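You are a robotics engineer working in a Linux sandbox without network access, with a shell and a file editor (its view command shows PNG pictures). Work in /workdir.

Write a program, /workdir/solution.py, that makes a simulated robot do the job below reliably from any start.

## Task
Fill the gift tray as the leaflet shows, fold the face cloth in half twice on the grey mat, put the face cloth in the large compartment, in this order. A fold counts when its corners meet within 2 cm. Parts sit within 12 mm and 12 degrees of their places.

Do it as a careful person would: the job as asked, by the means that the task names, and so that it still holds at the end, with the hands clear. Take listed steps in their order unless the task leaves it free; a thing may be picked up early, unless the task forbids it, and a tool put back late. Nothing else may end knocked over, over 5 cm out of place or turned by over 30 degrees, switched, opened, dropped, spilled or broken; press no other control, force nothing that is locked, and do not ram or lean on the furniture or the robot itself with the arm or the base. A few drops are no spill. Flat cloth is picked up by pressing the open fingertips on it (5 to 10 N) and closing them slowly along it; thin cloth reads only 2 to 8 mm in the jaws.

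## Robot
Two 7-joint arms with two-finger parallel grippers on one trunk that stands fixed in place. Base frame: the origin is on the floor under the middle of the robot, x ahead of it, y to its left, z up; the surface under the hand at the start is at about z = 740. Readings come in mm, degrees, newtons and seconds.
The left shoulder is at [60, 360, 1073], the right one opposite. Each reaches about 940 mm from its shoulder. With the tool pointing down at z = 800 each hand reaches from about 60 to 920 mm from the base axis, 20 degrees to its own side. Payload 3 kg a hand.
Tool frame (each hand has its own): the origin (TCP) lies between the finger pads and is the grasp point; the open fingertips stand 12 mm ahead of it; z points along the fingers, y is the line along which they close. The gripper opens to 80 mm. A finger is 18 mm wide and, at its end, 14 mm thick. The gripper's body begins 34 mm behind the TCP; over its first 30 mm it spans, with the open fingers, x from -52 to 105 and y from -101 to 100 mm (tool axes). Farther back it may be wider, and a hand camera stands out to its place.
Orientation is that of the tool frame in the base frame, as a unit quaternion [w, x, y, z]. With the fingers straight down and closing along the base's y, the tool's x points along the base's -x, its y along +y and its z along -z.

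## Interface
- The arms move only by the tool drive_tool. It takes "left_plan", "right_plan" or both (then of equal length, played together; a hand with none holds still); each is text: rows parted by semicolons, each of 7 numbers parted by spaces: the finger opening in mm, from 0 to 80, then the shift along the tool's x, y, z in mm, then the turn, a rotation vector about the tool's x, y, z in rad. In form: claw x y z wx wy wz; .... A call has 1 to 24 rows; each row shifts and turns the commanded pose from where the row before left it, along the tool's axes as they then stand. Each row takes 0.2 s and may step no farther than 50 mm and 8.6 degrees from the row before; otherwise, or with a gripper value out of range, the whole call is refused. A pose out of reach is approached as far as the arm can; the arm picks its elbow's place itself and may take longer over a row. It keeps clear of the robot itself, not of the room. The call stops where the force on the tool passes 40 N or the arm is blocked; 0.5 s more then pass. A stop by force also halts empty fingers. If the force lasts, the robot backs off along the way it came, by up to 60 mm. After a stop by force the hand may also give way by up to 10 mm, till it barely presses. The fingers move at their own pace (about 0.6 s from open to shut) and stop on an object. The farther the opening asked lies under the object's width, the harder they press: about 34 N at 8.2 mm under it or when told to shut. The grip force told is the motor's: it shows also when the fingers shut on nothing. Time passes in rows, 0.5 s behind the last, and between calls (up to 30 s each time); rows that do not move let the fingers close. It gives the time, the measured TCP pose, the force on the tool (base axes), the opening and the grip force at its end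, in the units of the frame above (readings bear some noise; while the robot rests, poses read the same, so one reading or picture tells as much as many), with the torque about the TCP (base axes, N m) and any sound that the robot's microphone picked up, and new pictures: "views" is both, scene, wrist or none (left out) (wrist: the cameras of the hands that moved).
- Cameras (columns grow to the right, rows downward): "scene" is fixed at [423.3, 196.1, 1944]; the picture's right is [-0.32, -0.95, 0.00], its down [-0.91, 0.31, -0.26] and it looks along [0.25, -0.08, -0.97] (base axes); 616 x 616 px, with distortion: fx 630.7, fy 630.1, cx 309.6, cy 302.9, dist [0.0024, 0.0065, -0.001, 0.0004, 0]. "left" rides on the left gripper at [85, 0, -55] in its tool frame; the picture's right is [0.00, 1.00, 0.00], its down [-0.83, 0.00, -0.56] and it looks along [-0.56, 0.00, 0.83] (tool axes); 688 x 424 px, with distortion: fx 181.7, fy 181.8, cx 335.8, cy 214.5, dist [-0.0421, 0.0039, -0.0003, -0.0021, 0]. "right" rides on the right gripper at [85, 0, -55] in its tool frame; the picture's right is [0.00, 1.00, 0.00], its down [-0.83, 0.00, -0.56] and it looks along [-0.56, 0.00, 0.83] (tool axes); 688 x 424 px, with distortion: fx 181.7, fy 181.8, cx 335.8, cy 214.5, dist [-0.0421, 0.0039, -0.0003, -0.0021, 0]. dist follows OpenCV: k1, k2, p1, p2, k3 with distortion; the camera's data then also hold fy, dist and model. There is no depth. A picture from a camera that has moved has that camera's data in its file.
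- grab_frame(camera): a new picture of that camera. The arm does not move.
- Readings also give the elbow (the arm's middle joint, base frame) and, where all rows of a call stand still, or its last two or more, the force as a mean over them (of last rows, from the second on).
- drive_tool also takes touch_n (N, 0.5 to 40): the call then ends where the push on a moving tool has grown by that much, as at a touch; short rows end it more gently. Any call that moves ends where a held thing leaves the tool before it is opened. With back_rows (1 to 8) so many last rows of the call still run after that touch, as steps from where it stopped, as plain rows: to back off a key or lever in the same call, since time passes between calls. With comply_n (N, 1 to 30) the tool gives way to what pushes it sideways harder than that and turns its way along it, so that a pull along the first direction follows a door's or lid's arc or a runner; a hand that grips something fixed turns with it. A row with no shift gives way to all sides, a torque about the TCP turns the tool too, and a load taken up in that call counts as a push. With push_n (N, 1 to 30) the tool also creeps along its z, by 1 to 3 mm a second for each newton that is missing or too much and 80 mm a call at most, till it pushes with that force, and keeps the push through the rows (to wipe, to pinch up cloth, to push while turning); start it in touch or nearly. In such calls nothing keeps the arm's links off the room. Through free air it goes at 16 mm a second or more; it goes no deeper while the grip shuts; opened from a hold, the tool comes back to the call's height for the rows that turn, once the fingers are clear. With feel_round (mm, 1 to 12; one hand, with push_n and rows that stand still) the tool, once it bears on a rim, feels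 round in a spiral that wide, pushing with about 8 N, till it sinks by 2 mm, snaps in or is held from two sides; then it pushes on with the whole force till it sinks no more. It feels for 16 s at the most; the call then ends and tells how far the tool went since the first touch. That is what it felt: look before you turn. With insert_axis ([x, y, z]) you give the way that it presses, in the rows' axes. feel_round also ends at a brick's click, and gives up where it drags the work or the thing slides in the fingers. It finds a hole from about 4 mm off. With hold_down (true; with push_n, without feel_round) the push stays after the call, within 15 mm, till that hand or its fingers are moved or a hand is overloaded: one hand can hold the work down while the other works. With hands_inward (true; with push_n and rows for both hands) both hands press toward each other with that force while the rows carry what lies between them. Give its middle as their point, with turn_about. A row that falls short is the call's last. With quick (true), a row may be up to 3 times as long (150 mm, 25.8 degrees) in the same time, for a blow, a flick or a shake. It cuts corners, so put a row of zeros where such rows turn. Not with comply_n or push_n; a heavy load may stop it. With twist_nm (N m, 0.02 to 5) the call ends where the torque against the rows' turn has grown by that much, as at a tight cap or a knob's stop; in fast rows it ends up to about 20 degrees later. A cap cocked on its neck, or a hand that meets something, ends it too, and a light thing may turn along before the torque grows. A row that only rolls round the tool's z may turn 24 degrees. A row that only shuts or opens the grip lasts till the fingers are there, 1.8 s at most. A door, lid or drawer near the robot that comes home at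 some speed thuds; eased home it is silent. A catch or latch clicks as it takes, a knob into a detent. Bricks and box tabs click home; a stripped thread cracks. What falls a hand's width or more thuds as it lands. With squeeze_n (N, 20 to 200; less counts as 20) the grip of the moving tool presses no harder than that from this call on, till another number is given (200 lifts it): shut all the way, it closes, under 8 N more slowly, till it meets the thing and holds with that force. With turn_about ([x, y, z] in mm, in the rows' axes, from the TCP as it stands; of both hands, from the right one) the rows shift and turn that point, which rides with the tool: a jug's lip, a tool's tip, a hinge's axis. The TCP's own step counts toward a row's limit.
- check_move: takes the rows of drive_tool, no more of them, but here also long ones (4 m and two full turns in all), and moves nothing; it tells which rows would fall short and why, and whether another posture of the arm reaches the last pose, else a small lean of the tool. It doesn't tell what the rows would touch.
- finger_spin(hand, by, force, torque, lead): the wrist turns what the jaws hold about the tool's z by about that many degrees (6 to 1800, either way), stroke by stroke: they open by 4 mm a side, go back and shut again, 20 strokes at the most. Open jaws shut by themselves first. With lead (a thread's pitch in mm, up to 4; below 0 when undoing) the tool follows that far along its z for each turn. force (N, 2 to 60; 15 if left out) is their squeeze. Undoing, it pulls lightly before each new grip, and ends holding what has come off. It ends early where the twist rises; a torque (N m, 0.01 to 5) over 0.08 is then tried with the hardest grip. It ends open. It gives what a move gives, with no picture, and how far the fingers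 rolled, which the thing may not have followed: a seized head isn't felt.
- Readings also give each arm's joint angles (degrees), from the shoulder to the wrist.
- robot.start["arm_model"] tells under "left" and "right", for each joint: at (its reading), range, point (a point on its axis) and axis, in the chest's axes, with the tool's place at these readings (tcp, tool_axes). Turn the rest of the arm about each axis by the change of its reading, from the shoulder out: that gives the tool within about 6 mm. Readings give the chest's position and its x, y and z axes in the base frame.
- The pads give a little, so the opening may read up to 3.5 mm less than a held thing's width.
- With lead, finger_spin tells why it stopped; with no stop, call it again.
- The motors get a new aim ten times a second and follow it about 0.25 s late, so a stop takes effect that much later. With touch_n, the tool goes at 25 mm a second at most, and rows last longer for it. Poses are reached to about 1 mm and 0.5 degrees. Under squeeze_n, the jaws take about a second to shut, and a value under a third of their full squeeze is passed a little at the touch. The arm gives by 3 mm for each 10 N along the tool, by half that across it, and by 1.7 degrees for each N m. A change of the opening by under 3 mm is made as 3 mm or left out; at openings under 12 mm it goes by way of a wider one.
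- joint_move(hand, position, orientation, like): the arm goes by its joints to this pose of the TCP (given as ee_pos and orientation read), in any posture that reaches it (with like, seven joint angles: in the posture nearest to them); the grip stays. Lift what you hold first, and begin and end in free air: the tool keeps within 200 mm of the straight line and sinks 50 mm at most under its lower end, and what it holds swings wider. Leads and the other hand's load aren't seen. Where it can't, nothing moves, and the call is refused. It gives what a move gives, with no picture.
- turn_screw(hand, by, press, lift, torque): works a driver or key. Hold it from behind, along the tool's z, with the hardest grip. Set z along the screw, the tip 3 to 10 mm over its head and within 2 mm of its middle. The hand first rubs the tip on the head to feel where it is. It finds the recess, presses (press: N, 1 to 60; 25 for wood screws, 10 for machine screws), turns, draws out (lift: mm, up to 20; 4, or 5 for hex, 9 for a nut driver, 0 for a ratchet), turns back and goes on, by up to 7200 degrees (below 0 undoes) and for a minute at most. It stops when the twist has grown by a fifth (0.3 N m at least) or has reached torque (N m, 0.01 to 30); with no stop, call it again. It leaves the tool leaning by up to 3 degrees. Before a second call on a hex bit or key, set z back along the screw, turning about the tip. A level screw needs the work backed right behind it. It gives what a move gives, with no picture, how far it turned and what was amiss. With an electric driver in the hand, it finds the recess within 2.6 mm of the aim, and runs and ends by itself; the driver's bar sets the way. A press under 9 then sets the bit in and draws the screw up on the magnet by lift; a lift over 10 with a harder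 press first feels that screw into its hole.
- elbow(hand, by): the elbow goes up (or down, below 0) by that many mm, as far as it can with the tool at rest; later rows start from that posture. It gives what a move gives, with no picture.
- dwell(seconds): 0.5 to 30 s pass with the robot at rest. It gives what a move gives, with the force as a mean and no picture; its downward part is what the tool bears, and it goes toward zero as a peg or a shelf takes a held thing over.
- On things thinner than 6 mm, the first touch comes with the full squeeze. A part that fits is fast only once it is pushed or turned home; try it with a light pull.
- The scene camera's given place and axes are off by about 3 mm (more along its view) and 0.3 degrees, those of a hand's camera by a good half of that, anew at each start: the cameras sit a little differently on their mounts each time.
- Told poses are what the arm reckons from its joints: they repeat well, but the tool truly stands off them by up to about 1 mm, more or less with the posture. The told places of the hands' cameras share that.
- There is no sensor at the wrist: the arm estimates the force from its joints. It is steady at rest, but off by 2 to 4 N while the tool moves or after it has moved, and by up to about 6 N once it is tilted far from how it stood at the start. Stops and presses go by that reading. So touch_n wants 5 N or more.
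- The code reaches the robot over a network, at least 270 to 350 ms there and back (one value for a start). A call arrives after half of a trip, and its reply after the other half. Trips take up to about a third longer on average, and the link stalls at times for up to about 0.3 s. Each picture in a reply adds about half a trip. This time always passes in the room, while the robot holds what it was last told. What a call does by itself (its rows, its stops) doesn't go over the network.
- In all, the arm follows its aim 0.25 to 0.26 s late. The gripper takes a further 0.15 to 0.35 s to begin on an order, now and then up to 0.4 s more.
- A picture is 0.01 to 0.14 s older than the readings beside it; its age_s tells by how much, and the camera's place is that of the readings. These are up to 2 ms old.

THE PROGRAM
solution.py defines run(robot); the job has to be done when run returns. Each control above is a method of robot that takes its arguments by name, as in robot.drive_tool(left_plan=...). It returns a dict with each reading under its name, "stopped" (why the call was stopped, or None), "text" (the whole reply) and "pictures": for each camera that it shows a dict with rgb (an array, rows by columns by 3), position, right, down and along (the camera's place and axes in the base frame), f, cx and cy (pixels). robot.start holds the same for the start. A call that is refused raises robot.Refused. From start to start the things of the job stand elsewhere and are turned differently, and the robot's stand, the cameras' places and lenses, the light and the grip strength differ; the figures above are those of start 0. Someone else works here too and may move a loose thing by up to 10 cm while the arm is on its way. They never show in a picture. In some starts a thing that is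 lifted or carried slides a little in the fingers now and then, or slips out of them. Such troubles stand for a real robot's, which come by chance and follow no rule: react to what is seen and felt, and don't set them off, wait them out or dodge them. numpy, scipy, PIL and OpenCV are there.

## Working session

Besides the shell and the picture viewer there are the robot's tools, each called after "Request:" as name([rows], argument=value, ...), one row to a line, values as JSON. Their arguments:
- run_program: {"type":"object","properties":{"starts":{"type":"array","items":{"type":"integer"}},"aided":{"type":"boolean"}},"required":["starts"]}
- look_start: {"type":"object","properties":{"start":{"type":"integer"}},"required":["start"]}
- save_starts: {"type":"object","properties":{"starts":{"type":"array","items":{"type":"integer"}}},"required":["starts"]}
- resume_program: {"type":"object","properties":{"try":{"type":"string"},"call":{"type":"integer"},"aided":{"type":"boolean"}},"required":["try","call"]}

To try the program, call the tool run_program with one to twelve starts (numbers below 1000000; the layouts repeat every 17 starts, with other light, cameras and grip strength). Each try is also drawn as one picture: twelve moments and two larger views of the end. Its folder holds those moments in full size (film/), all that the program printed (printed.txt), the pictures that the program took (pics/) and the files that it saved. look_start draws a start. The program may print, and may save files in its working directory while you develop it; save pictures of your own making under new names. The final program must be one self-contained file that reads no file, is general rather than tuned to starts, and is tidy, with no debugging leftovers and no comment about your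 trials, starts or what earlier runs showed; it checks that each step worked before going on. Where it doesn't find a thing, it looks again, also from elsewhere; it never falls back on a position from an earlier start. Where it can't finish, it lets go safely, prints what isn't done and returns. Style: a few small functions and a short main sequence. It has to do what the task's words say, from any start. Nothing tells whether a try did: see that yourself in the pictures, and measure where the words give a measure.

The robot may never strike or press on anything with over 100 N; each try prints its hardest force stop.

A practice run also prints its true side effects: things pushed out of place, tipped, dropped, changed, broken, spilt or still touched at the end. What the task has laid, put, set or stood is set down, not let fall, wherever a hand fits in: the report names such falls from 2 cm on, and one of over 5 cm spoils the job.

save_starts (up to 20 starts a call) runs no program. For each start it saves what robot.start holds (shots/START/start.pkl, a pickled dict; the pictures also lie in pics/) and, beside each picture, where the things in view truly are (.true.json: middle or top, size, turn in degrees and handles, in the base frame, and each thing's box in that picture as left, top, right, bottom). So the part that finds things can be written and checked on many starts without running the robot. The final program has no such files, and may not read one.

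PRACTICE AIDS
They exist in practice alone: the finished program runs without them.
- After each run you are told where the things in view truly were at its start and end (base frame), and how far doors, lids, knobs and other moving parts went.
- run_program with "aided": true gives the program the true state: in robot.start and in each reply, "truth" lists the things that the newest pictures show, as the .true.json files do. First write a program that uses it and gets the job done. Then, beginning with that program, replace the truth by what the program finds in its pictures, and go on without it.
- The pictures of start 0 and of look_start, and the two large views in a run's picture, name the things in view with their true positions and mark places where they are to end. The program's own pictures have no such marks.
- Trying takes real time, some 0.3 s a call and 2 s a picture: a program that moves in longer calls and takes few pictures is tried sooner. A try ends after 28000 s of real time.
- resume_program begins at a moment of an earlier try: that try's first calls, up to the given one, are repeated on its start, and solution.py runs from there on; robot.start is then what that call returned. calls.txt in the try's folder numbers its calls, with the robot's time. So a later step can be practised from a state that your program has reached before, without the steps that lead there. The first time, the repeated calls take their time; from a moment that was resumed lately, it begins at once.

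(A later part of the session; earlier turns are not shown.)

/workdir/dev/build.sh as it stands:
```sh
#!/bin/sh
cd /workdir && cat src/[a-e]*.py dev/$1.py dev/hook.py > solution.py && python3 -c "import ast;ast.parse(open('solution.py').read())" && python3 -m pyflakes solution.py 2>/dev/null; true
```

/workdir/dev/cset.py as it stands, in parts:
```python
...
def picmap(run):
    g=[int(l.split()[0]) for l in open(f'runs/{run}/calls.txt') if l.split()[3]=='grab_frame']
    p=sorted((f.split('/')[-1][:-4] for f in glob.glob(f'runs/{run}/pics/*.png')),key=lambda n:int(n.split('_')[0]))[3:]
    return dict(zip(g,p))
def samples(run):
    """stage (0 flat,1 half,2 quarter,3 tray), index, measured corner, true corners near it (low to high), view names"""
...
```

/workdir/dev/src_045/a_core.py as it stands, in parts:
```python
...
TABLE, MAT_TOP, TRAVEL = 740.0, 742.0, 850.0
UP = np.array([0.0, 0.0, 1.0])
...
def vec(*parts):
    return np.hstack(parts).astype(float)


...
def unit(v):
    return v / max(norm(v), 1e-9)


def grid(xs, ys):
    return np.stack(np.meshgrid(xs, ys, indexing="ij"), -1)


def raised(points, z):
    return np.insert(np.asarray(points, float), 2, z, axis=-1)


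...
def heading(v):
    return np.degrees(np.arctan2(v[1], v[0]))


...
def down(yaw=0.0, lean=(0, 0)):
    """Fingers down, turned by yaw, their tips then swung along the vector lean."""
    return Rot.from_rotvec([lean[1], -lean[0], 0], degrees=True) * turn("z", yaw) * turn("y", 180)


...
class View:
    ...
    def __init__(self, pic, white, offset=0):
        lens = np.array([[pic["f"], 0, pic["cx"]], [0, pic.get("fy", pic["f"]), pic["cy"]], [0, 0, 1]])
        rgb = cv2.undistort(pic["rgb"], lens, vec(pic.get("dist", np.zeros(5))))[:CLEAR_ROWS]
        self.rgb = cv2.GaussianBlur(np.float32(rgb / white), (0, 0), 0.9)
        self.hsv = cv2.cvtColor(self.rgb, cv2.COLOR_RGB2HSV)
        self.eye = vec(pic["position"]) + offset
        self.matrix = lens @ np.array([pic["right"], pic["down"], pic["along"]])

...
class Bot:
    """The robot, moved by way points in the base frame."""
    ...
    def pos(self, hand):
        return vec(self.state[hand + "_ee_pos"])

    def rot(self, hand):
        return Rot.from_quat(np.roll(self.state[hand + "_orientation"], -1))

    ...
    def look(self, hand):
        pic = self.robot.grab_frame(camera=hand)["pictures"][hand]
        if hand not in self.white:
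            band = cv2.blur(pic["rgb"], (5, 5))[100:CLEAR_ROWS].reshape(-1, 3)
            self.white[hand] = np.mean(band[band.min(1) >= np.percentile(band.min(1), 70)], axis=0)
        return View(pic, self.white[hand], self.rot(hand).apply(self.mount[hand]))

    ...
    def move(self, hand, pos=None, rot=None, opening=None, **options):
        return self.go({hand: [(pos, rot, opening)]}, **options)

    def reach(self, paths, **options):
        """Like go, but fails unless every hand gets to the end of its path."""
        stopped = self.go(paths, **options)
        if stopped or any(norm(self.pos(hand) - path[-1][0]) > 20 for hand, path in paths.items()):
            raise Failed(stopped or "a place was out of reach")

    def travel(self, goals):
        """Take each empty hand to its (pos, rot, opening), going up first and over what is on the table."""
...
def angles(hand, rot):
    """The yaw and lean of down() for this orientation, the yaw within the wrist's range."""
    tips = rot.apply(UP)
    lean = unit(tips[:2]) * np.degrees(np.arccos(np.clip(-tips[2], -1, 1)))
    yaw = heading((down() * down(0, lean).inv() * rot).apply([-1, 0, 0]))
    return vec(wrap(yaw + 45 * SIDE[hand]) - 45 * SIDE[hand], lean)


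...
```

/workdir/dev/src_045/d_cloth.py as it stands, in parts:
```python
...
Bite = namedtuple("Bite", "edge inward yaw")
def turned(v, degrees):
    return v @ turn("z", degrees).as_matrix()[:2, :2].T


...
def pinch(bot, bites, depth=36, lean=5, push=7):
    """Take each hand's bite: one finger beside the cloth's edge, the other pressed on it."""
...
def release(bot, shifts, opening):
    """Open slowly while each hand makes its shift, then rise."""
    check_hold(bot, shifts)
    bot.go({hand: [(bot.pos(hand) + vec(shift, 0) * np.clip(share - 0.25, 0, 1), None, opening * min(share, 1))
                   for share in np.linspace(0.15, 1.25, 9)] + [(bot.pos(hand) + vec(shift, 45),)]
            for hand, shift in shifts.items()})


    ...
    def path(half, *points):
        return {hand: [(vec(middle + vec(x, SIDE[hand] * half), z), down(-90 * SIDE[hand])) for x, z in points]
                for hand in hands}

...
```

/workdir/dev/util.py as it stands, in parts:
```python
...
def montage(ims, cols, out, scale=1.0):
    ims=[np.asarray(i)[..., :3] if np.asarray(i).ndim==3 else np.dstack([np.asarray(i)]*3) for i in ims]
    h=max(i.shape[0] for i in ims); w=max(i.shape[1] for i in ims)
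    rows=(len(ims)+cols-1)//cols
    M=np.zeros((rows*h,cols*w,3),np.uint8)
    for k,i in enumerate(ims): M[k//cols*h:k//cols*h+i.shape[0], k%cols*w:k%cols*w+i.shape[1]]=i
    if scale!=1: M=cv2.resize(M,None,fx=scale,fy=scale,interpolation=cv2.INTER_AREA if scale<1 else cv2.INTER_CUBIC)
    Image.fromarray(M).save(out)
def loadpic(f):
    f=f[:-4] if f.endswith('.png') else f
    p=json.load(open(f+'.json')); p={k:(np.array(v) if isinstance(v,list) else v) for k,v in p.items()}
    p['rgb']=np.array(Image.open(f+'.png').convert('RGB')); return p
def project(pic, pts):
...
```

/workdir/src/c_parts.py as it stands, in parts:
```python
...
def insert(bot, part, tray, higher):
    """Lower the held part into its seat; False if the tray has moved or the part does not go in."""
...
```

```bash
cd /workdir && cmp solution.py dev/final_045.py && cmp solution.py runs/045_start408/solution.py && python3 - <<'EOF'
import numpy as np
D={408:((628,-225),(771,-206),(770,-207),(769,-291),[[560,-175,749],[563,-171,754],[564,-166,760],[560,-181,771]]),
410:((578,-225),(719,-204),(720,-203),(719,-291),[[528,-167,749],[525,-158,754],[524,-158,759],[523,-168,773]]),
411:((578,-325),(718,-306),(719,-305),(720,-391),[[515,-274,749],[520,-269,754],[520,-262,760],[515,-277,773]]),
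412:((628,-325),(768,-305),(770,-305),(769,-390),[[570,-269,749],[577,-260,754],[574,-259,761],[574,-270,772]]),
413:((628,-275),(767,-256),(767,-255),(769,-340),[[574,-213,754],[573,-216,749],[562,-219,770],[572,-205,767]]),
415:((578,-325),(720,-307),(719,-305),(719,-390),[[513,-274,749],[516,-272,754],[516,-265,760],[513,-279,773]]),
417:((578,-325),(719,-307),(720,-304),(719,-392),[[519,-268,749],[520,-266,754],[524,-257,761],[520,-273,774]]),
419:((578,-325),(719,-304),(719,-304),(719,-391),[[521,-266,756],[518,-265,764],[513,-279,773],[519,-269,750]]),
421:((578,-275),(718,-256),(720,-255),(720,-342),[[517,-220,749],[516,-226,772],[513,-222,764],[520,-209,757]]),
422:((628,-275),(770,-256),(770,-254),(769,-341),[[563,-220,749],[566,-219,754],[567,-217,760],[559,-232,774]]),
423:((578,-275),(718,-255),(718,-256),(719,-340),[[515,-224,749],[519,-220,753],[519,-211,758],[515,-224,773]]),
424:((578,-325),(718,-306),(718,-308),(719,-391),[[515,-272,749],[520,-268,753],[518,-261,759],[514,-277,773]])}
n=np.linalg.norm
for s,(comp,d,so,b,c) in D.items():
    t=np.add(comp,(47,0)); c=np.array(c,float)
    print(s,'dish %.1f soap %.1f balm %.1f'%(n(t+(94,20.5)-d),n(t+(94,20.5)-so),n(t+(94,-65.5)-b)),'gap xy %.1f  3d %.1f'%(max(n((a-b)[:2]) for a in c for b in c),max(n(a-b) for a in c for b in c)))
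EOF
ls runs/045_start413/pics | grep png | tail -32 | tr '\n' ' '; sed -n 1,40p dev/vm.py
```

```text
408 dish 2.5 soap 2.7 balm 0.5 gap xy 15.5  3d 22.8
410 dish 0.5 soap 1.8 balm 0.5 gap xy 10.2  3d 24.5
411 dish 1.8 soap 0.5 balm 1.1 gap xy 15.8  3d 24.2
412 dish 1.1 soap 1.1 balm 0.5 gap xy 11.4  3d 23.4
413 dish 2.5 soap 2.1 balm 0.5 gap xy 17.2  3d 23.9
415 dish 2.7 soap 0.5 balm 0.5 gap xy 14.3  3d 24.5
417 dish 2.5 soap 1.1 balm 1.5 gap xy 16.5  3d 25.5
419 dish 0.5 soap 0.5 balm 0.5 gap xy 15.3  3d 25.8
421 dish 1.8 soap 1.1 balm 1.8 gap xy 17.5  3d 23.8
422 dish 1.8 soap 1.1 balm 0.5 gap xy 17.0  3d 28.0
423 dish 1.1 soap 1.8 balm 0.5 gap xy 13.6  3d 24.0
424 dish 1.8 soap 3.6 balm 0.5 gap xy 16.5  3d 24.5
346_left.png 347_right.png 351_left.png 354_left.png 356_left.png 359_left.png 364_right.png 367_right.png 369_right.png 372_right.png 381_left.png 382_right.png 384_left.png 385_right.png 389_left.png 392_left.png 396_right.png 398_right.png 401_right.png 404_right.png 406_right.png 409_right.png 418_right.png 422_right.png 424_right.png 427_right.png 434_right.png 437_right.png 439_right.png 443_right.png 445_right.png 448_right.png import sys; sys.path.insert(0,'dev')
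from util import *
import glob
for f in sorted(glob.glob('src/[a-e]*.py')): exec(open(f).read())
_W={}
def view(run,name):
    hand=name.split('_')[1]
    if (run,hand) not in _W:
        f=[x for x in sorted(glob.glob(f'runs/{run}/pics/*_{hand}.png')) if not x.endswith(f'000_{hand}.png')][0]
        band = cv2.blur(loadpic(f)["rgb"], (5, 5))[100:CLEAR_ROWS].reshape(-1, 3)
        _W[run,hand]=np.mean(band[band.min(1) >= np.percentile(band.min(1), 70)], axis=0)
    return View(loadpic(f'runs/{run}/pics/{name}'),_W[run,hand])
def shown(v,colour):
    im=(np.clip(v.rgb*.9,0,1)*255).astype(np.uint8)
    cv2.drawContours(im,cv2.findContours(v.mask(colour),cv2.RETR_LIST,cv2.CHAIN_APPROX_NONE)[0],-1,(0,255,0),1); return im
if __name__=='__main__':
    vs=[view(sys.argv[1],n) for n in sys.argv[3:]]
    montage([shown(v,sys.argv[2])[40:250,210:470] for v in vs],3,'/tmp/a.png',1.8)
```

View /workdir/runs/045_start413/film.png

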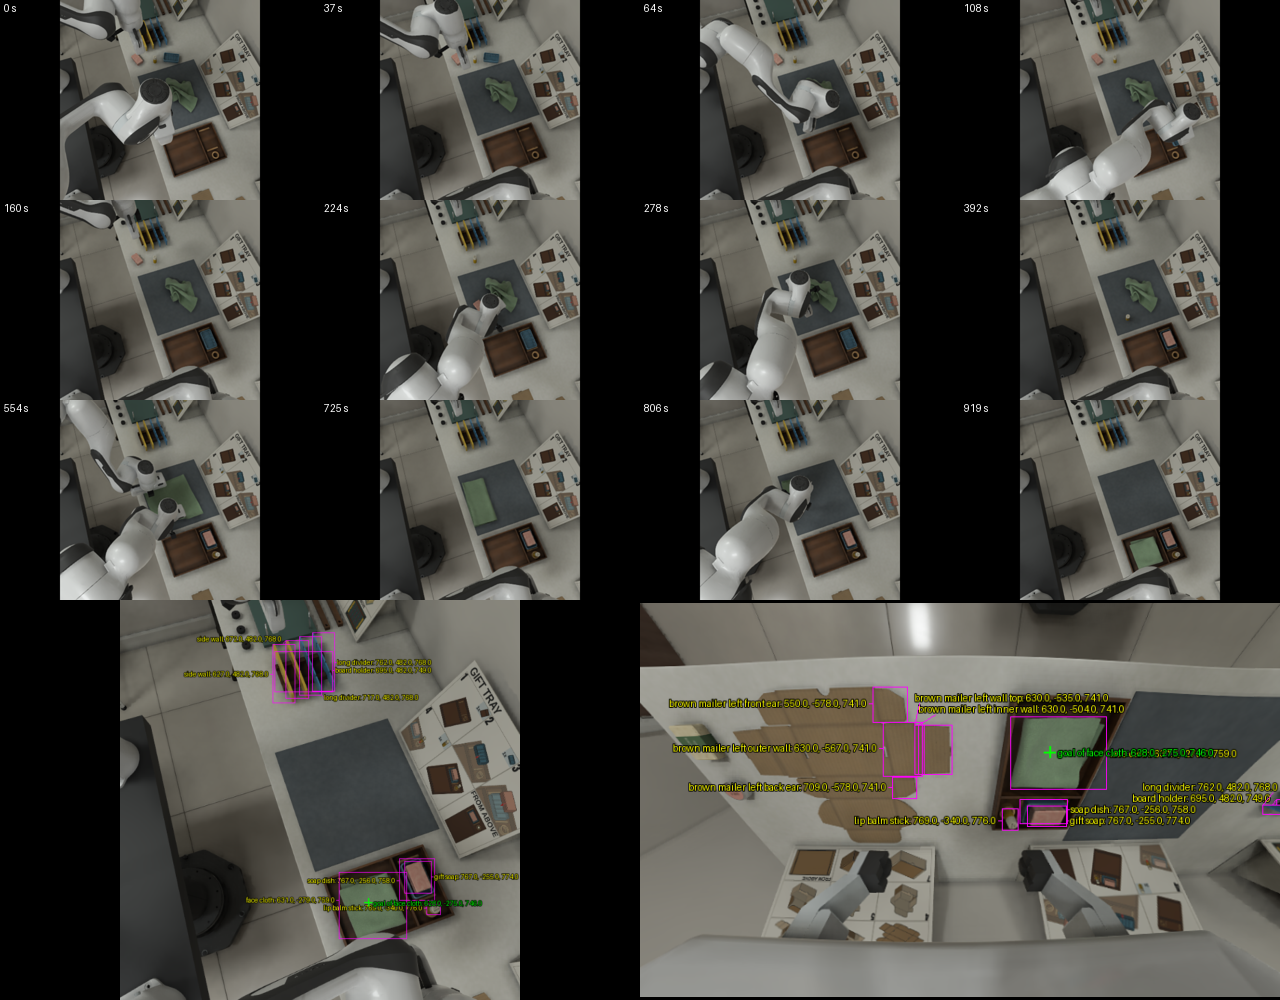

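```bash
cd /workdir && cat > dev/ev_first.py <<'EOF'
import sys; sys.path.insert(0,'dev')
from cset import *
ims=[]
for r in sorted(glob.glob('runs/'+sys.argv[1])):
    run=r.split('/')[-1]; names=list(picmap(run).values())
    for k in map(int,sys.argv[2:]):
        pic=loadpic(f"{r}/pics/{names[k]}.png".replace('.png','')); c=vec(pic['position'])[:2]
        st=np.linspace(40,-40,170); uv=project(pic,raised(c+grid(st,st),756 if k<-20 else 770)).astype(np.float32)
        im=cv2.remap(pic['rgb'],uv[...,0],uv[...,1],cv2.INTER_CUBIC); im=np.uint8(np.clip(im*(200/np.percentile(im[...,1],80)),0,255))
        cv2.line(im,(5,163),(5+int(20*170/80),163),(255,0,0),2); cv2.putText(im,run[-3:],(2,12),0,.45,(255,255,0)); ims.append(im)
montage(ims,9,'/tmp/a.png')
EOF
python3 dev/ev_first.py '045*' -28 -24 -6
for f in runs/043_start115 runs/042_start117 runs/040_start111 runs/040_start204; do echo $f; grep -o "cloth \[\[.*\|^G s[a-z]*" $f/log.txt | tail -9 | cut -c1-100; done
```

```text
runs/043_start115
cloth [[487,160,745],[478,171,752],[471,162,751],[475,155,769]] 0.24 789.0
cloth [[487,157,745],[478,168,752],[470,158,751],[475,150,769]] 0.23 801.0
cloth [[517,-223,749],[511,-210,758],[501,-224,755],[507,-232,773]] 0.23 809.0
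G short
cloth [[517,-223,748],[511,-210,757],[500,-224,755],[507,-231,765]] 0.27 790.0
cloth [[517,-222,747],[511,-203,749],[500,-212,755],[508,-218,762]] 0.26 783.0
cloth [[517,-221,749],[512,-203,754],[501,-212,754],[506,-217,771]] 0.26 784.0
G slide
G short
runs/042_start117
cloth [[479,164,750],[478,164,764],[475,149,771],[472,151,745]] 0.24 785.0
cloth [[478,156,750],[477,156,763],[474,139,771],[471,143,745]] 0.24 799.0
cloth [[514,-213,755],[510,-211,766],[503,-233,773],[512,-223,749]] 0.24 806.0
G short
cloth [[514,-213,755],[510,-211,763],[504,-232,769],[512,-223,749]] 0.27 783.0
cloth [[515,-210,751],[510,-203,759],[504,-219,766],[512,-222,748]] 0.26 778.0
cloth [[515,-210,755],[511,-203,766],[502,-219,772],[512,-221,749]] 0.27 779.0
G slide
G short
runs/040_start111
cloth [[479,115,745],[481,120,750],[481,123,755],[478,108,768]] 0.23 785.0
cloth [[478,108,745],[480,113,750],[480,116,755],[477,101,768]] 0.24 794.0
cloth [[510,-272,749],[513,-270,754],[514,-264,759],[511,-281,771]] 0.23 798.0
G short
cloth [[510,-272,749],[513,-270,754],[514,-265,759],[510,-282,768]] 0.27 792.0
cloth [[510,-271,748],[513,-263,753],[513,-255,759],[511,-272,768]] 0.26 785.0
cloth [[510,-271,749],[513,-263,753],[514,-256,757],[510,-271,772]] 0.27 786.0
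G slide
G short
runs/040_start204
cloth [[540,178,766],[542,192,759],[536,183,752],[538,184,745]] 0.24 791.0
cloth [[571,-174,770],[575,-159,762],[569,-166,756],[573,-166,749]] 0.23 798.0
cloth [[568,-176,770],[575,-159,761],[569,-166,756],[573,-166,749]] 0.26 787.0
G short
cloth [[569,-176,766],[575,-159,761],[570,-166,755],[573,-166,749]] 0.26 787.0
cloth [[569,-168,764],[574,-153,763],[569,-161,753],[573,-164,748]] 0.26 785.0
cloth [[568,-166,771],[576,-151,762],[570,-161,755],[573,-164,749]] 0.27 785.0
G slide
G short
```

View /tmp/a.png

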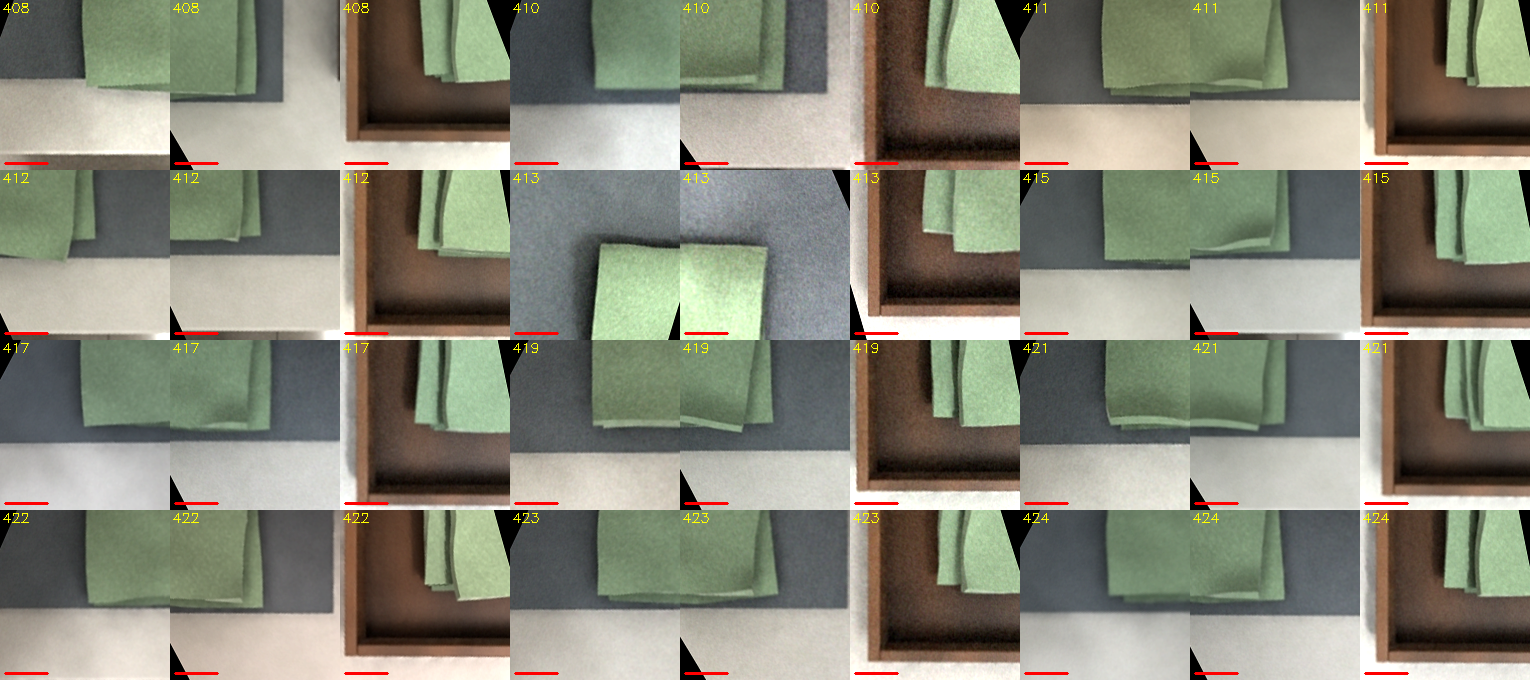

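```bash
cd /workdir && python3 dev/ev_first.py '045_start41[23]' -34 -32 -30 -28 -26 -24 -20 -18 -6 && cat > dev/m_pat.py <<'EOF'


def run(robot):
    bot = Bot(robot)

    def corners(tag):
        bot.look("right")
        c = np.array(TRUTH["face cloth"]["own_corners"]); c = c[np.argsort(c[:, 2])]
        print("P", tag, str((c[1:] - c[0]).astype(int).tolist()).replace(" ", ""))
        return c
    bot.travel({"right": (vec(600, -300, 960), down(), 80)})
    c = corners("start")
    for inset, force, rows in ((14, 8, 8), (6, 8, 8), (6, 20, 20), (14, 20, 20), (24, 20, 20)):
        spot = vec(c[-1][:2] + vec(inset, -inset), 770)
        bot.travel({"right": (spot + UP * 32, down(), 0)})
        bot.move("right", spot + UP * 6, step=4, touch_n=6)
        bot.move("right", push_n=force, still=rows)
        bot.travel({"right": (vec(spot[:2] + vec(60, -30), 900), down(), 80)})
        c = corners("%d mm %d N" % (inset, force))
EOF
sh dev/build.sh m_pat; tail -3 runs/045_start415/calls.txt
```

```text
329 745.4 s grab_frame
330 748.9 s drive_tool
331 750.9 s joint_move
```

View /tmp/a.png

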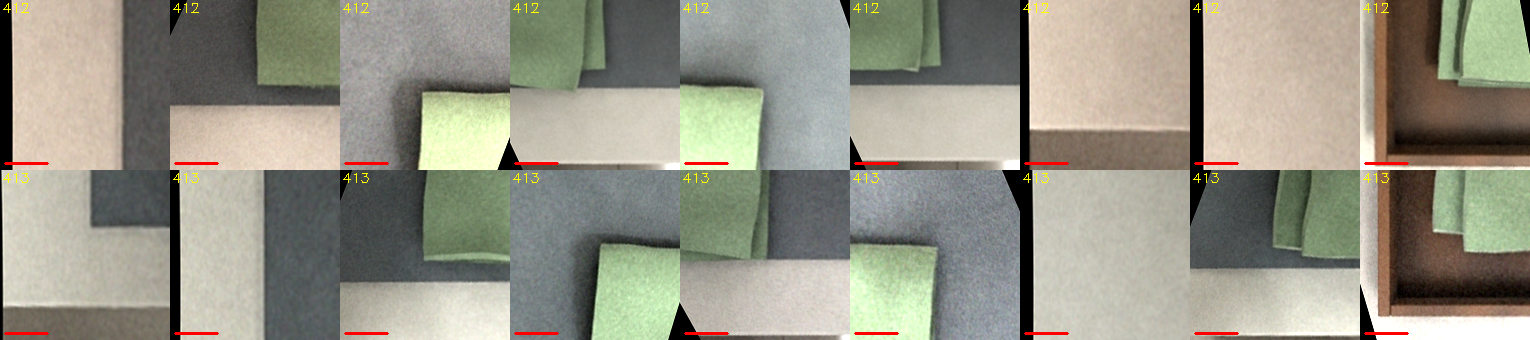

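Request:
resume_program(try="045_start415", call=331, aided=true)

```text
start 415: the program ran to its end; ended at 808 s after 27 calls; force stops 0; side effects: none; picture: runs/046_start415/film.png
truly, at the start (base frame, mm): soap dish middle [516.0, 263.0, 752.0], turned 1.0 degrees; gift soap middle [621.0, 237.0, 752.0], turned 162.0 degrees; lip balm stick middle [639.0, 296.0, 770.0], turned -176.0 degrees; face cloth middle [709.0, 44.0, 764.0], its own corners [[749.0, 108.0, 748.0], [661.0, 67.0, 745.0], [653.0, -75.0, 745.0], [804.0, 64.0, 747.0]], 32% lying open; grey mat top [655.0, -10.0, 742.0], turned -90.0 degrees; large compartment top [578.0, -325.0, 746.0], turned -90.0 degrees; gift tray middle [625.0, -325.0, 754.0], turned -90.0 degrees; side wall middle [577.0, 432.0, 768.0], turned -90.0 degrees; side wall middle [622.0, 432.0, 768.0], turned -90.0 degrees; long divider middle [667.0, 432.0, 768.0], turned -90.0 degrees; board holder middle [645.0, 432.0, 749.0], turned -90.0 degrees; long divider middle [712.0, 432.0, 768.0], turned -90.0 degrees; brown mailer left inner wall middle [580.0, -554.0, 741.0], turned to -0.0 degrees (shut 90.0, open 0.0); gift tray leaflet middle [939.0, -94.0, 873.0], turned -92.0 degrees; brown mailer left wall top middle [580.0, -585.0, 741.0], turned to -0.0 degrees (shut 90.0, open 0.0)
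truly, at the end (base frame, mm): soap dish middle [720.0, -307.0, 758.0], turned -90.0 degrees; gift soap middle [719.0, -305.0, 774.0], turned 90.0 degrees; lip balm stick middle [719.0, -390.0, 776.0], turned -176.0 degrees; face cloth middle [585.0, -331.0, 759.0], its own corners [[520.0, -272.0, 749.0], [522.0, -271.0, 754.0], [521.0, -264.0, 760.0], [516.0, -278.0, 774.0]], 27% lying open; grey mat top [655.0, -10.0, 742.0], turned -90.0 degrees; large compartment top [578.0, -325.0, 746.0], turned -90.0 degrees; gift tray middle [625.0, -325.0, 754.0], turned -90.0 degrees; side wall middle [622.0, 432.0, 768.0], turned -90.0 degrees; side wall middle [577.0, 432.0, 768.0], turned -90.0 degrees; long divider middle [667.0, 432.0, 768.0], turned -90.0 degrees; brown mailer left inner wall middle [580.0, -554.0, 741.0], turned to -0.0 degrees (shut 90.0, open 0.0); long divider middle [712.0, 432.0, 768.0], turned -90.0 degrees; board holder middle [645.0, 432.0, 749.0], turned -90.0 degrees; brown mailer left wall top middle [580.0, -585.0, 741.0], turned to -0.0 degrees (shut 90.0, open 0.0); thumb nut middle [495.0, 595.0, 748.0], turned -90.0 degrees; brown mailer left outer wall middle [580.0, -617.0, 741.0], turned to -0.0 degrees (shut 90.0, open 0.0)
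truly, parts that move: brown mailer left inner wall turns from 90 (shut) to 0 (open) degrees: -0 at the start, -0 to -0 on the way, -0 at the end; brown mailer left wall top turns from 90 (shut) to 0 (open) degrees: -0 at the start, -0 to -0 on the way, -0 at the end; brown mailer left back ear turns from 90 (shut) to 0 (open) degrees: 0 at the start, 0 to 0 on the way, 0 at the end; brown mailer left lid wing turns from 90 (shut) to 0 (open) degrees: 0 at the start, 0 to 0 on the way, 0 at the end; brown mailer left outer wall turns from 90 (shut) to 0 (open) degrees: -0 at the start, -0 to -0 on the way, -0 at the end; brown mailer left front ear turns from 90 (shut) to 0 (open) degrees: -0 at the start, -0 to -0 on the way, -0 at the end; brown mailer back wall turns from 90 (shut) to 0 (open) degrees: -0 at the start, -0 to -0 on the way, -0 at the end; brown mailer front wall turns from 90 (shut) to 0 (open) degrees: 0 at the start, 0 to 0 on the way, 0 at the end
P start [[3,2,5],[3,9,11],[0,-5,24]]
P 14 mm 8 N [[2,2,5],[2,9,11],[-1,-5,23]]
P 6 mm 8 N [[2,2,5],[2,9,11],[-1,-5,23]]
P 6 mm 20 N [[3,1,5],[1,8,11],[-3,-6,23]]
P 14 mm 20 N [[3,1,5],[1,8,11],[-4,-6,23]]
P 24 mm 20 N [[2,1,5],[1,8,11],[-4,-6,25]]
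REAL 1203
```

```bash
cd /workdir && cp dev/final_045.py solution.py && cmp solution.py runs/045_start408/solution.py && echo restored
```

```text
restored
```

```bash
cd /workdir && grep grab_frame runs/045_start415/calls.txt | tail -21 | head -2; cat > dev/m_lean.py <<'EOF'


LEAN, BACK, HIGH, SHIFT, OPEN = 30, 28, 34, 45, 40
def run(robot):
    bot = Bot(robot)

    def corners(tag):
        bot.travel({"right": (vec(580, 0, 1000), down(), 80)})
        bot.look("right")
        c = np.array(TRUTH["face cloth"]["own_corners"]); c = c[np.argsort(c[:, 2])]
        print("P", tag, c[0], str((c[1:] - c[0]).astype(int).tolist()).replace(" ", ""))
        return c
    c = corners("start")[:, :2]
    right = c[np.argmin(c[:, 1])]; left = c[np.argsort(c[:, 1])[2:]].mean(0)
    inward = unit(left - right); back = turned(inward, -90)
    bite = Bite(right + 50 * back, inward, heading(back)); hand = "right"
    pinch(bot, {hand: bite}, 42, 9)
    end = vec(left + 50 * back - BACK * inward, MAT_TOP + HIGH)
    start, lean = bot.pos(hand), angles(hand, bot.rot(hand))[1:]
    bot.reach({hand: [(start + (end - start) * s + UP * 85 * (1 - abs(1 - 2 * s) ** 1.35) ** (1 / 1.35),
                       down(bite.yaw, lean * (1 - s) - LEAN * s * bite.inward))
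                      for s in np.sin(np.linspace(0.15, np.pi / 2, 16)) ** 2]})
    release(bot, {hand: SHIFT * inward}, OPEN)
    corners("end")
EOF
sh dev/build.sh m_lean
```

```text
267 606.9 s grab_frame
275 630.1 s grab_frame
```

Request:
resume_program(try="045_start415", call=267, aided=true)

```text
start 415: the program ran to its end; ended at 632 s after 10 calls; force stops 0; side effects: none; picture: runs/047_start415/film.png
truly, at the start (base frame, mm): soap dish middle [516.0, 263.0, 752.0], turned 1.0 degrees; gift soap middle [621.0, 237.0, 752.0], turned 162.0 degrees; lip balm stick middle [639.0, 296.0, 770.0], turned -176.0 degrees; face cloth middle [709.0, 44.0, 764.0], its own corners [[749.0, 108.0, 748.0], [661.0, 67.0, 745.0], [653.0, -75.0, 745.0], [804.0, 64.0, 747.0]], 32% lying open; grey mat top [655.0, -10.0, 742.0], turned -90.0 degrees; large compartment top [578.0, -325.0, 746.0], turned -90.0 degrees; gift tray middle [625.0, -325.0, 754.0], turned -90.0 degrees; side wall middle [577.0, 432.0, 768.0], turned -90.0 degrees; side wall middle [622.0, 432.0, 768.0], turned -90.0 degrees; long divider middle [667.0, 432.0, 768.0], turned -90.0 degrees; board holder middle [645.0, 432.0, 749.0], turned -90.0 degrees; long divider middle [712.0, 432.0, 768.0], turned -90.0 degrees; brown mailer left inner wall middle [580.0, -554.0, 741.0], turned to -0.0 degrees (shut 90.0, open 0.0); gift tray leaflet middle [939.0, -94.0, 873.0], turned -92.0 degrees; brown mailer left wall top middle [580.0, -585.0, 741.0], turned to -0.0 degrees (shut 90.0, open 0.0)
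truly, at the end (base frame, mm): soap dish middle [720.0, -307.0, 758.0], turned -90.0 degrees; gift soap middle [719.0, -305.0, 774.0], turned 90.0 degrees; lip balm stick middle [719.0, -390.0, 776.0], turned -176.0 degrees; face cloth middle [537.0, 63.0, 755.0], its own corners [[475.0, 126.0, 745.0], [476.0, 128.0, 751.0], [476.0, 131.0, 756.0], [473.0, 122.0, 770.0]], 26% lying open; grey mat top [655.0, -10.0, 742.0], turned -90.0 degrees; large compartment top [578.0, -325.0, 746.0], turned -90.0 degrees; side wall middle [622.0, 432.0, 768.0], turned -90.0 degrees; side wall middle [577.0, 432.0, 768.0], turned -90.0 degrees; long divider middle [667.0, 432.0, 768.0], turned -90.0 degrees; long divider middle [712.0, 432.0, 768.0], turned -90.0 degrees; board holder middle [645.0, 432.0, 749.0], turned -90.0 degrees; thumb nut middle [495.0, 595.0, 748.0], turned -90.0 degrees; slab mould base middle [645.0, 700.0, 784.0], turned -90.0 degrees; clamp bar middle [780.0, 700.0, 746.0], turned -90.0 degrees; gift tray leaflet middle [939.0, -94.0, 873.0], turned -92.0 degrees; gift tray middle [625.0, -325.0, 754.0], turned -90.0 degrees
truly, parts that move: brown mailer left inner wall turns from 90 (shut) to 0 (open) degrees: -0 at the start, -0 to -0 on the way, -0 at the end; brown mailer left wall top turns from 90 (shut) to 0 (open) degrees: -0 at the start, -0 to -0 on the way, -0 at the end; brown mailer left back ear turns from 90 (shut) to 0 (open) degrees: 0 at the start, 0 to 0 on the way, 0 at the end; brown mailer left lid wing turns from 90 (shut) to 0 (open) degrees: 0 at the start, 0 to 0 on the way, 0 at the end; brown mailer left outer wall turns from 90 (shut) to 0 (open) degrees: -0 at the start, -0 to -0 on the way, -0 at the end; brown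 mailer left front ear turns from 90 (shut) to 0 (open) degrees: -0 at the start, -0 to -0 on the way, -0 at the end; brown mailer back wall turns from 90 (shut) to 0 (open) degrees: -0 at the start, -0 to -0 on the way, -0 at the end; brown mailer front wall turns from 90 (shut) to 0 (open) degrees: 0 at the start, 0 to 0 on the way, 0 at the end
P start [475. 126. 745.] [[0,-269,0],[1,2,6],[4,-259,16]]
P end [475. 126. 745.] [[1,2,6],[1,5,11],[-2,-4,25]]
REAL 874
```

```bash
cd /workdir && cp dev/final_045.py solution.py; tail -9 runs/047_start415/log.txt | cut -c1-200
```

```text
 #3 t613 r822 r[ 525.7 -126.2  786.6] a[0 0 9] F[-2  0  0] w48.6 j13,8   
 #4 t616 r826 r[ 524.7 -125.   759.8] a[0 0 9] F[ 0 -1  3] w48.6 j12,8  stopped in row 7 (right hand): touch  
 #5 t618 r831 r[ 524.8 -124.9  759.6] a[0 0 9] F[0 0 6] w48.6 j12,8   
 #6 t621 r844 r[ 526.6 -103.9  759.8] a[0 0 9] F[ 0 -5  8] w9.8 j11,8   cloth [[475,126,745],[476,128,751],[483,-117,776],[491,-135,745]] 0.47 776.0
 #7 t625 r860 r[524.5 100.5 774.4] a[  0  -1 -30] F[-1 -1  1] w8.4 j-4,-15   cloth [[475,126,745],[476,128,751],[477,112,782],[485,69,779]] 0.26 801.0
 #8 t628 r869 r[524.2 144.8 818.8] a[  0   0 -30] F[-1  1 -1] w38.8 j-3,-14   cloth [[475,126,745],[476,128,751],[476,131,756],[473,122,770]] 0.26 785.0
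 #9 t631 r872 r[ 580.2    1.4 1001. ] a[0 0 0] F[-1  1  2] w79.8 j0,0   
 #10 look right 
P end [475. 126. 745.] [[1,2,6],[1,5,11],[-2,-4,25]]
```

```bash
cd /workdir && python3 - <<'EOF'
import sys; sys.path.insert(0,'dev')
from cset import *
for r in sorted(glob.glob('runs/04[234]*')):
    S=samples(r.split('/')[-1]); out={}
    for s in S:
        if s['stage'] and len(s['true'])>1: out[(s['stage'],s['index'])]=(s['true'][1:,2]-s['true'][0,2]).astype(int).tolist()
    print(r[5:],'B',out.get((1,3)),'C',out.get((1,0)),'mat',out.get((2,3)),'tray',out.get((3,3)))
EOF
grep grab_frame runs/045_start415/calls.txt | tail -33 | head -2; grep -B7 "^G fold" runs/044_start301/log.txt | head -8 | cut -c1-260
```

```text
042_start117 B [7] C [6] mat [4, 20, 27] tray [6, 17, 23]
042_start200 B [16] C [13] mat [6, 15, 24] tray [6, 14, 23]
042_start204 B [6] C [10] mat [5, 14, 25] tray [5, 14, 24]
042_start205 B [9] C [19] mat [6, 11, 26] tray [6, 11, 25]
042_start208 B [6] C [16] mat [6, 11, 23] tray [6, 10, 23]
042_start300 B [14] C [15] mat [6, 13, 25] tray [7, 12, 23]
042_start306 B [6] C [16] mat [4, 10, 24] tray [5, 10, 24]
042_start311 B [7] C [18] mat [2, 12, 22] tray None
043_start115 B [6] C [19] mat [6, 7, 24] tray [5, 5, 22]
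043_start117 B [5] C [14] mat [4, 12, 25] tray [5, 12, 24]
043_start204 B [5] C [16] mat [4, 8, 24] tray [4, 9, 24]
043_start205 B [6] C [13] mat [6, 12, 24] tray [6, 12, 24]
043_start207 B [5] C [16] mat [5, 10, 25] tray [5, 10, 25]
043_start208 B [5] C [16] mat [4, 9, 24] tray [4, 9, 24]
043_start209 B [6] C [15] mat [5, 10, 24] tray [5, 10, 23]
043_start300 B [13] C [14] mat [5, 15, 25] tray [5, 15, 24]
043_start306 B [6] C [6] mat [5, 13, 27] tray [6, 14, 26]
043_start311 B [5] C [15] mat [4, 9, 23] tray [5, 10, 24]
044_start301 B [6] C [8] mat [6, 14, 25] tray [5, 14, 25]
044_start303 B [6] C [14] mat [5, 11, 24] tray [8, 11, 24]
044_start307 B [6] C [17] mat [5, 10, 24] tray [5, 11, 24]
044_start340 B [5] C [17] mat [5, 10, 24] tray [5, 10, 24]
044_start342 B [6] C [16] mat [5, 11, 24] tray [5, 12, 24]
044_start344 B [5] C [16] mat [5, 12, 23] tray [5, 11, 23]
044_start346 B [6] C [8] mat [5, 12, 23] tray [6, 12, 23]
044_start348 B [6] C [13] mat [6, 11, 24] tray [6, 12, 24]
044_start350 B [5] C [16] mat [5, 11, 24] tray [5, 11, 23]
044_start352 B [5] C [15] mat [4, 10, 25] tray [5, 10, 24]
230 518.9 s grab_frame
239 547.7 s grab_frame
 #246 t568 r896 l[724.7 107.6 786.4] a[-89  -5   0] F[ 0 -1  0] w42.0 j30,-28 r[ 728.8 -128.1  787.7] a[90 -5  0] F[0 1 0] w43.5 j16,-14   
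 #247 t571 r899 l[724.1 107.3 758.8] a[-89  -5   0] F[ 0 -1  1] w42.0 j28,-29 r[ 726.8 -128.1  758.9] a[90 -5  0] F[-1  2  1] w43.5 j15,-14   
 #248 t573 r904 l[724.5 107.2 757.3] a[-89  -5   0] F[-2  3  7] w41.7 j28,-29 r[ 726.6 -127.9  757.3] a[90 -4  0] F[-4  0  9] w43.2 j15,-14   
 #249 t577 r915 l[707.2 107.1 762. ] a[-89  -5   0] F[3 0 8] w2.9 j28,-29 r[ 708.9 -126.7  761.7] a[91 -5  0] F[3 3 8] w2.8 j15,-14   cloth [[472,122,745],[707,120,768],[709,-142,763],[477,-143,745]] 0.92 768.0
 #250 t581 r928 l[498.  113.8 764.5] a[-89  -3   0] F[ 0 -2  7] w3.0 j29,-34 r[ 504.7 -115.2  764.7] a[90 -3  0] F[2 1 9] w2.8 j16,-18   cloth [[472,122,745],[498,126,770],[505,-130,766],[477,-143,745]] 0.51 770.0
 #251 t591 r956 l[464.9 114.8 806.8] a[-89  -3   0] F[ 1 -1 -1] w62.5 j36,-28 r[ 472.6 -115.9  806.2] a[90 -3  0] F[1 0 0] w65.1 j21,-14   cloth [[472,122,745],[473,126,751],[475,-133,753],[476,-143,745]] 0.5 763.0
  > fold 
G fold 10 [[1,4],[-1,10]] (0.1s)
```

```bash
cd /workdir && sed -i 's/^LEAN, BACK.*/LEAN, BACK, HIGH, SHIFT, OPEN, ALONG, DEPTH = 30, 28, 34, 45, 40, 76, 42/; s/50 \* back/ALONG * back/g; s/bite}, 42, 9/bite}, DEPTH, 9/' dev/m_lean.py && sh dev/build.sh m_lean
```

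```text
(no output)
```

Request:
resume_program(try="045_start415", call=267, aided=true)

```text
start 415: the program ran to its end; ended at 631 s after 10 calls; force stops 0; side effects: none; picture: runs/048_start415/film.png
truly, at the start (base frame, mm): soap dish middle [516.0, 263.0, 752.0], turned 1.0 degrees; gift soap middle [621.0, 237.0, 752.0], turned 162.0 degrees; lip balm stick middle [639.0, 296.0, 770.0], turned -176.0 degrees; face cloth middle [709.0, 44.0, 764.0], its own corners [[749.0, 108.0, 748.0], [661.0, 67.0, 745.0], [653.0, -75.0, 745.0], [804.0, 64.0, 747.0]], 32% lying open; grey mat top [655.0, -10.0, 742.0], turned -90.0 degrees; large compartment top [578.0, -325.0, 746.0], turned -90.0 degrees; gift tray middle [625.0, -325.0, 754.0], turned -90.0 degrees; side wall middle [577.0, 432.0, 768.0], turned -90.0 degrees; side wall middle [622.0, 432.0, 768.0], turned -90.0 degrees; long divider middle [667.0, 432.0, 768.0], turned -90.0 degrees; board holder middle [645.0, 432.0, 749.0], turned -90.0 degrees; long divider middle [712.0, 432.0, 768.0], turned -90.0 degrees; brown mailer left inner wall middle [580.0, -554.0, 741.0], turned to -0.0 degrees (shut 90.0, open 0.0); gift tray leaflet middle [939.0, -94.0, 873.0], turned -92.0 degrees; brown mailer left wall top middle [580.0, -585.0, 741.0], turned to -0.0 degrees (shut 90.0, open 0.0)
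truly, at the end (base frame, mm): soap dish middle [720.0, -307.0, 758.0], turned -90.0 degrees; gift soap middle [719.0, -305.0, 774.0], turned 90.0 degrees; lip balm stick middle [719.0, -390.0, 776.0], turned -176.0 degrees; face cloth middle [537.0, 62.0, 755.0], its own corners [[475.0, 126.0, 745.0], [476.0, 128.0, 751.0], [474.0, 125.0, 756.0], [472.0, 118.0, 768.0]], 26% lying open; grey mat top [655.0, -10.0, 742.0], turned -90.0 degrees; large compartment top [578.0, -325.0, 746.0], turned -90.0 degrees; side wall middle [622.0, 432.0, 768.0], turned -90.0 degrees; side wall middle [577.0, 432.0, 768.0], turned -90.0 degrees; long divider middle [667.0, 432.0, 768.0], turned -90.0 degrees; long divider middle [712.0, 432.0, 768.0], turned -90.0 degrees; board holder middle [645.0, 432.0, 749.0], turned -90.0 degrees; thumb nut middle [495.0, 595.0, 748.0], turned -90.0 degrees; slab mould base middle [645.0, 700.0, 784.0], turned -90.0 degrees; clamp bar middle [780.0, 700.0, 746.0], turned -90.0 degrees; gift tray leaflet middle [939.0, -94.0, 873.0], turned -92.0 degrees; gift tray middle [625.0, -325.0, 754.0], turned -90.0 degrees
truly, parts that move: brown mailer left inner wall turns from 90 (shut) to 0 (open) degrees: -0 at the start, -0 to -0 on the way, -0 at the end; brown mailer left wall top turns from 90 (shut) to 0 (open) degrees: -0 at the start, -0 to -0 on the way, -0 at the end
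P start [475. 126. 745.] [[0,-269,0],[1,2,6],[4,-259,16]]
P end [475. 126. 745.] [[1,2,6],[-1,-1,11],[-3,-8,23]]
REAL 72
```

```bash
cd /workdir && cp dev/final_045.py solution.py
```

```text
(no output)
```

```bash
cd /workdir && cmp solution.py runs/045_start424/solution.py && python3 dev/unused.py && grep -c "" solution.py && tail -18 solution.py && cat runs/045_start*/printed.txt | sort | uniq -c
```

```text
undefined []
1159
def run(robot):
    bot = Bot(robot)
    to_do = [f"put the {part.name} in the tray" for part in (DISH, SOAP, BALM)] + ["fold and put away the face cloth"]
    try:
        mat, _ = find_fixture(bot, MAT)
        for part in (DISH, SOAP, BALM):
            fill(bot, part, mat)
            del to_do[0]
        tray = fold_and_stow(bot, mat)
        to_do = ["see that the parts still sit in the tray"]
        for part in (SOAP, BALM):
            if not in_place(close_views(bot, "right", seat(tray, part).pos), part, tray):
                fill(bot, part, mat)
        bot.park(*SIDE)
        print("Done.")
    except (Failed, robot.Refused) as reason:
        print(f"Stopped, because {reason}. Not done: {'; '.join(to_do)}.")
        free_hands(bot)
     12 Done.
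      1 Looking again: stopped in row 5 (right hand): the held thing left the tool; the commanded pose is now the measured one
      2 Looking again: the gift soap is not in the fingers
      1 Looking again: the hand did not get to the soap dish
      1 Looking again: the soap dish is not in the fingers
```

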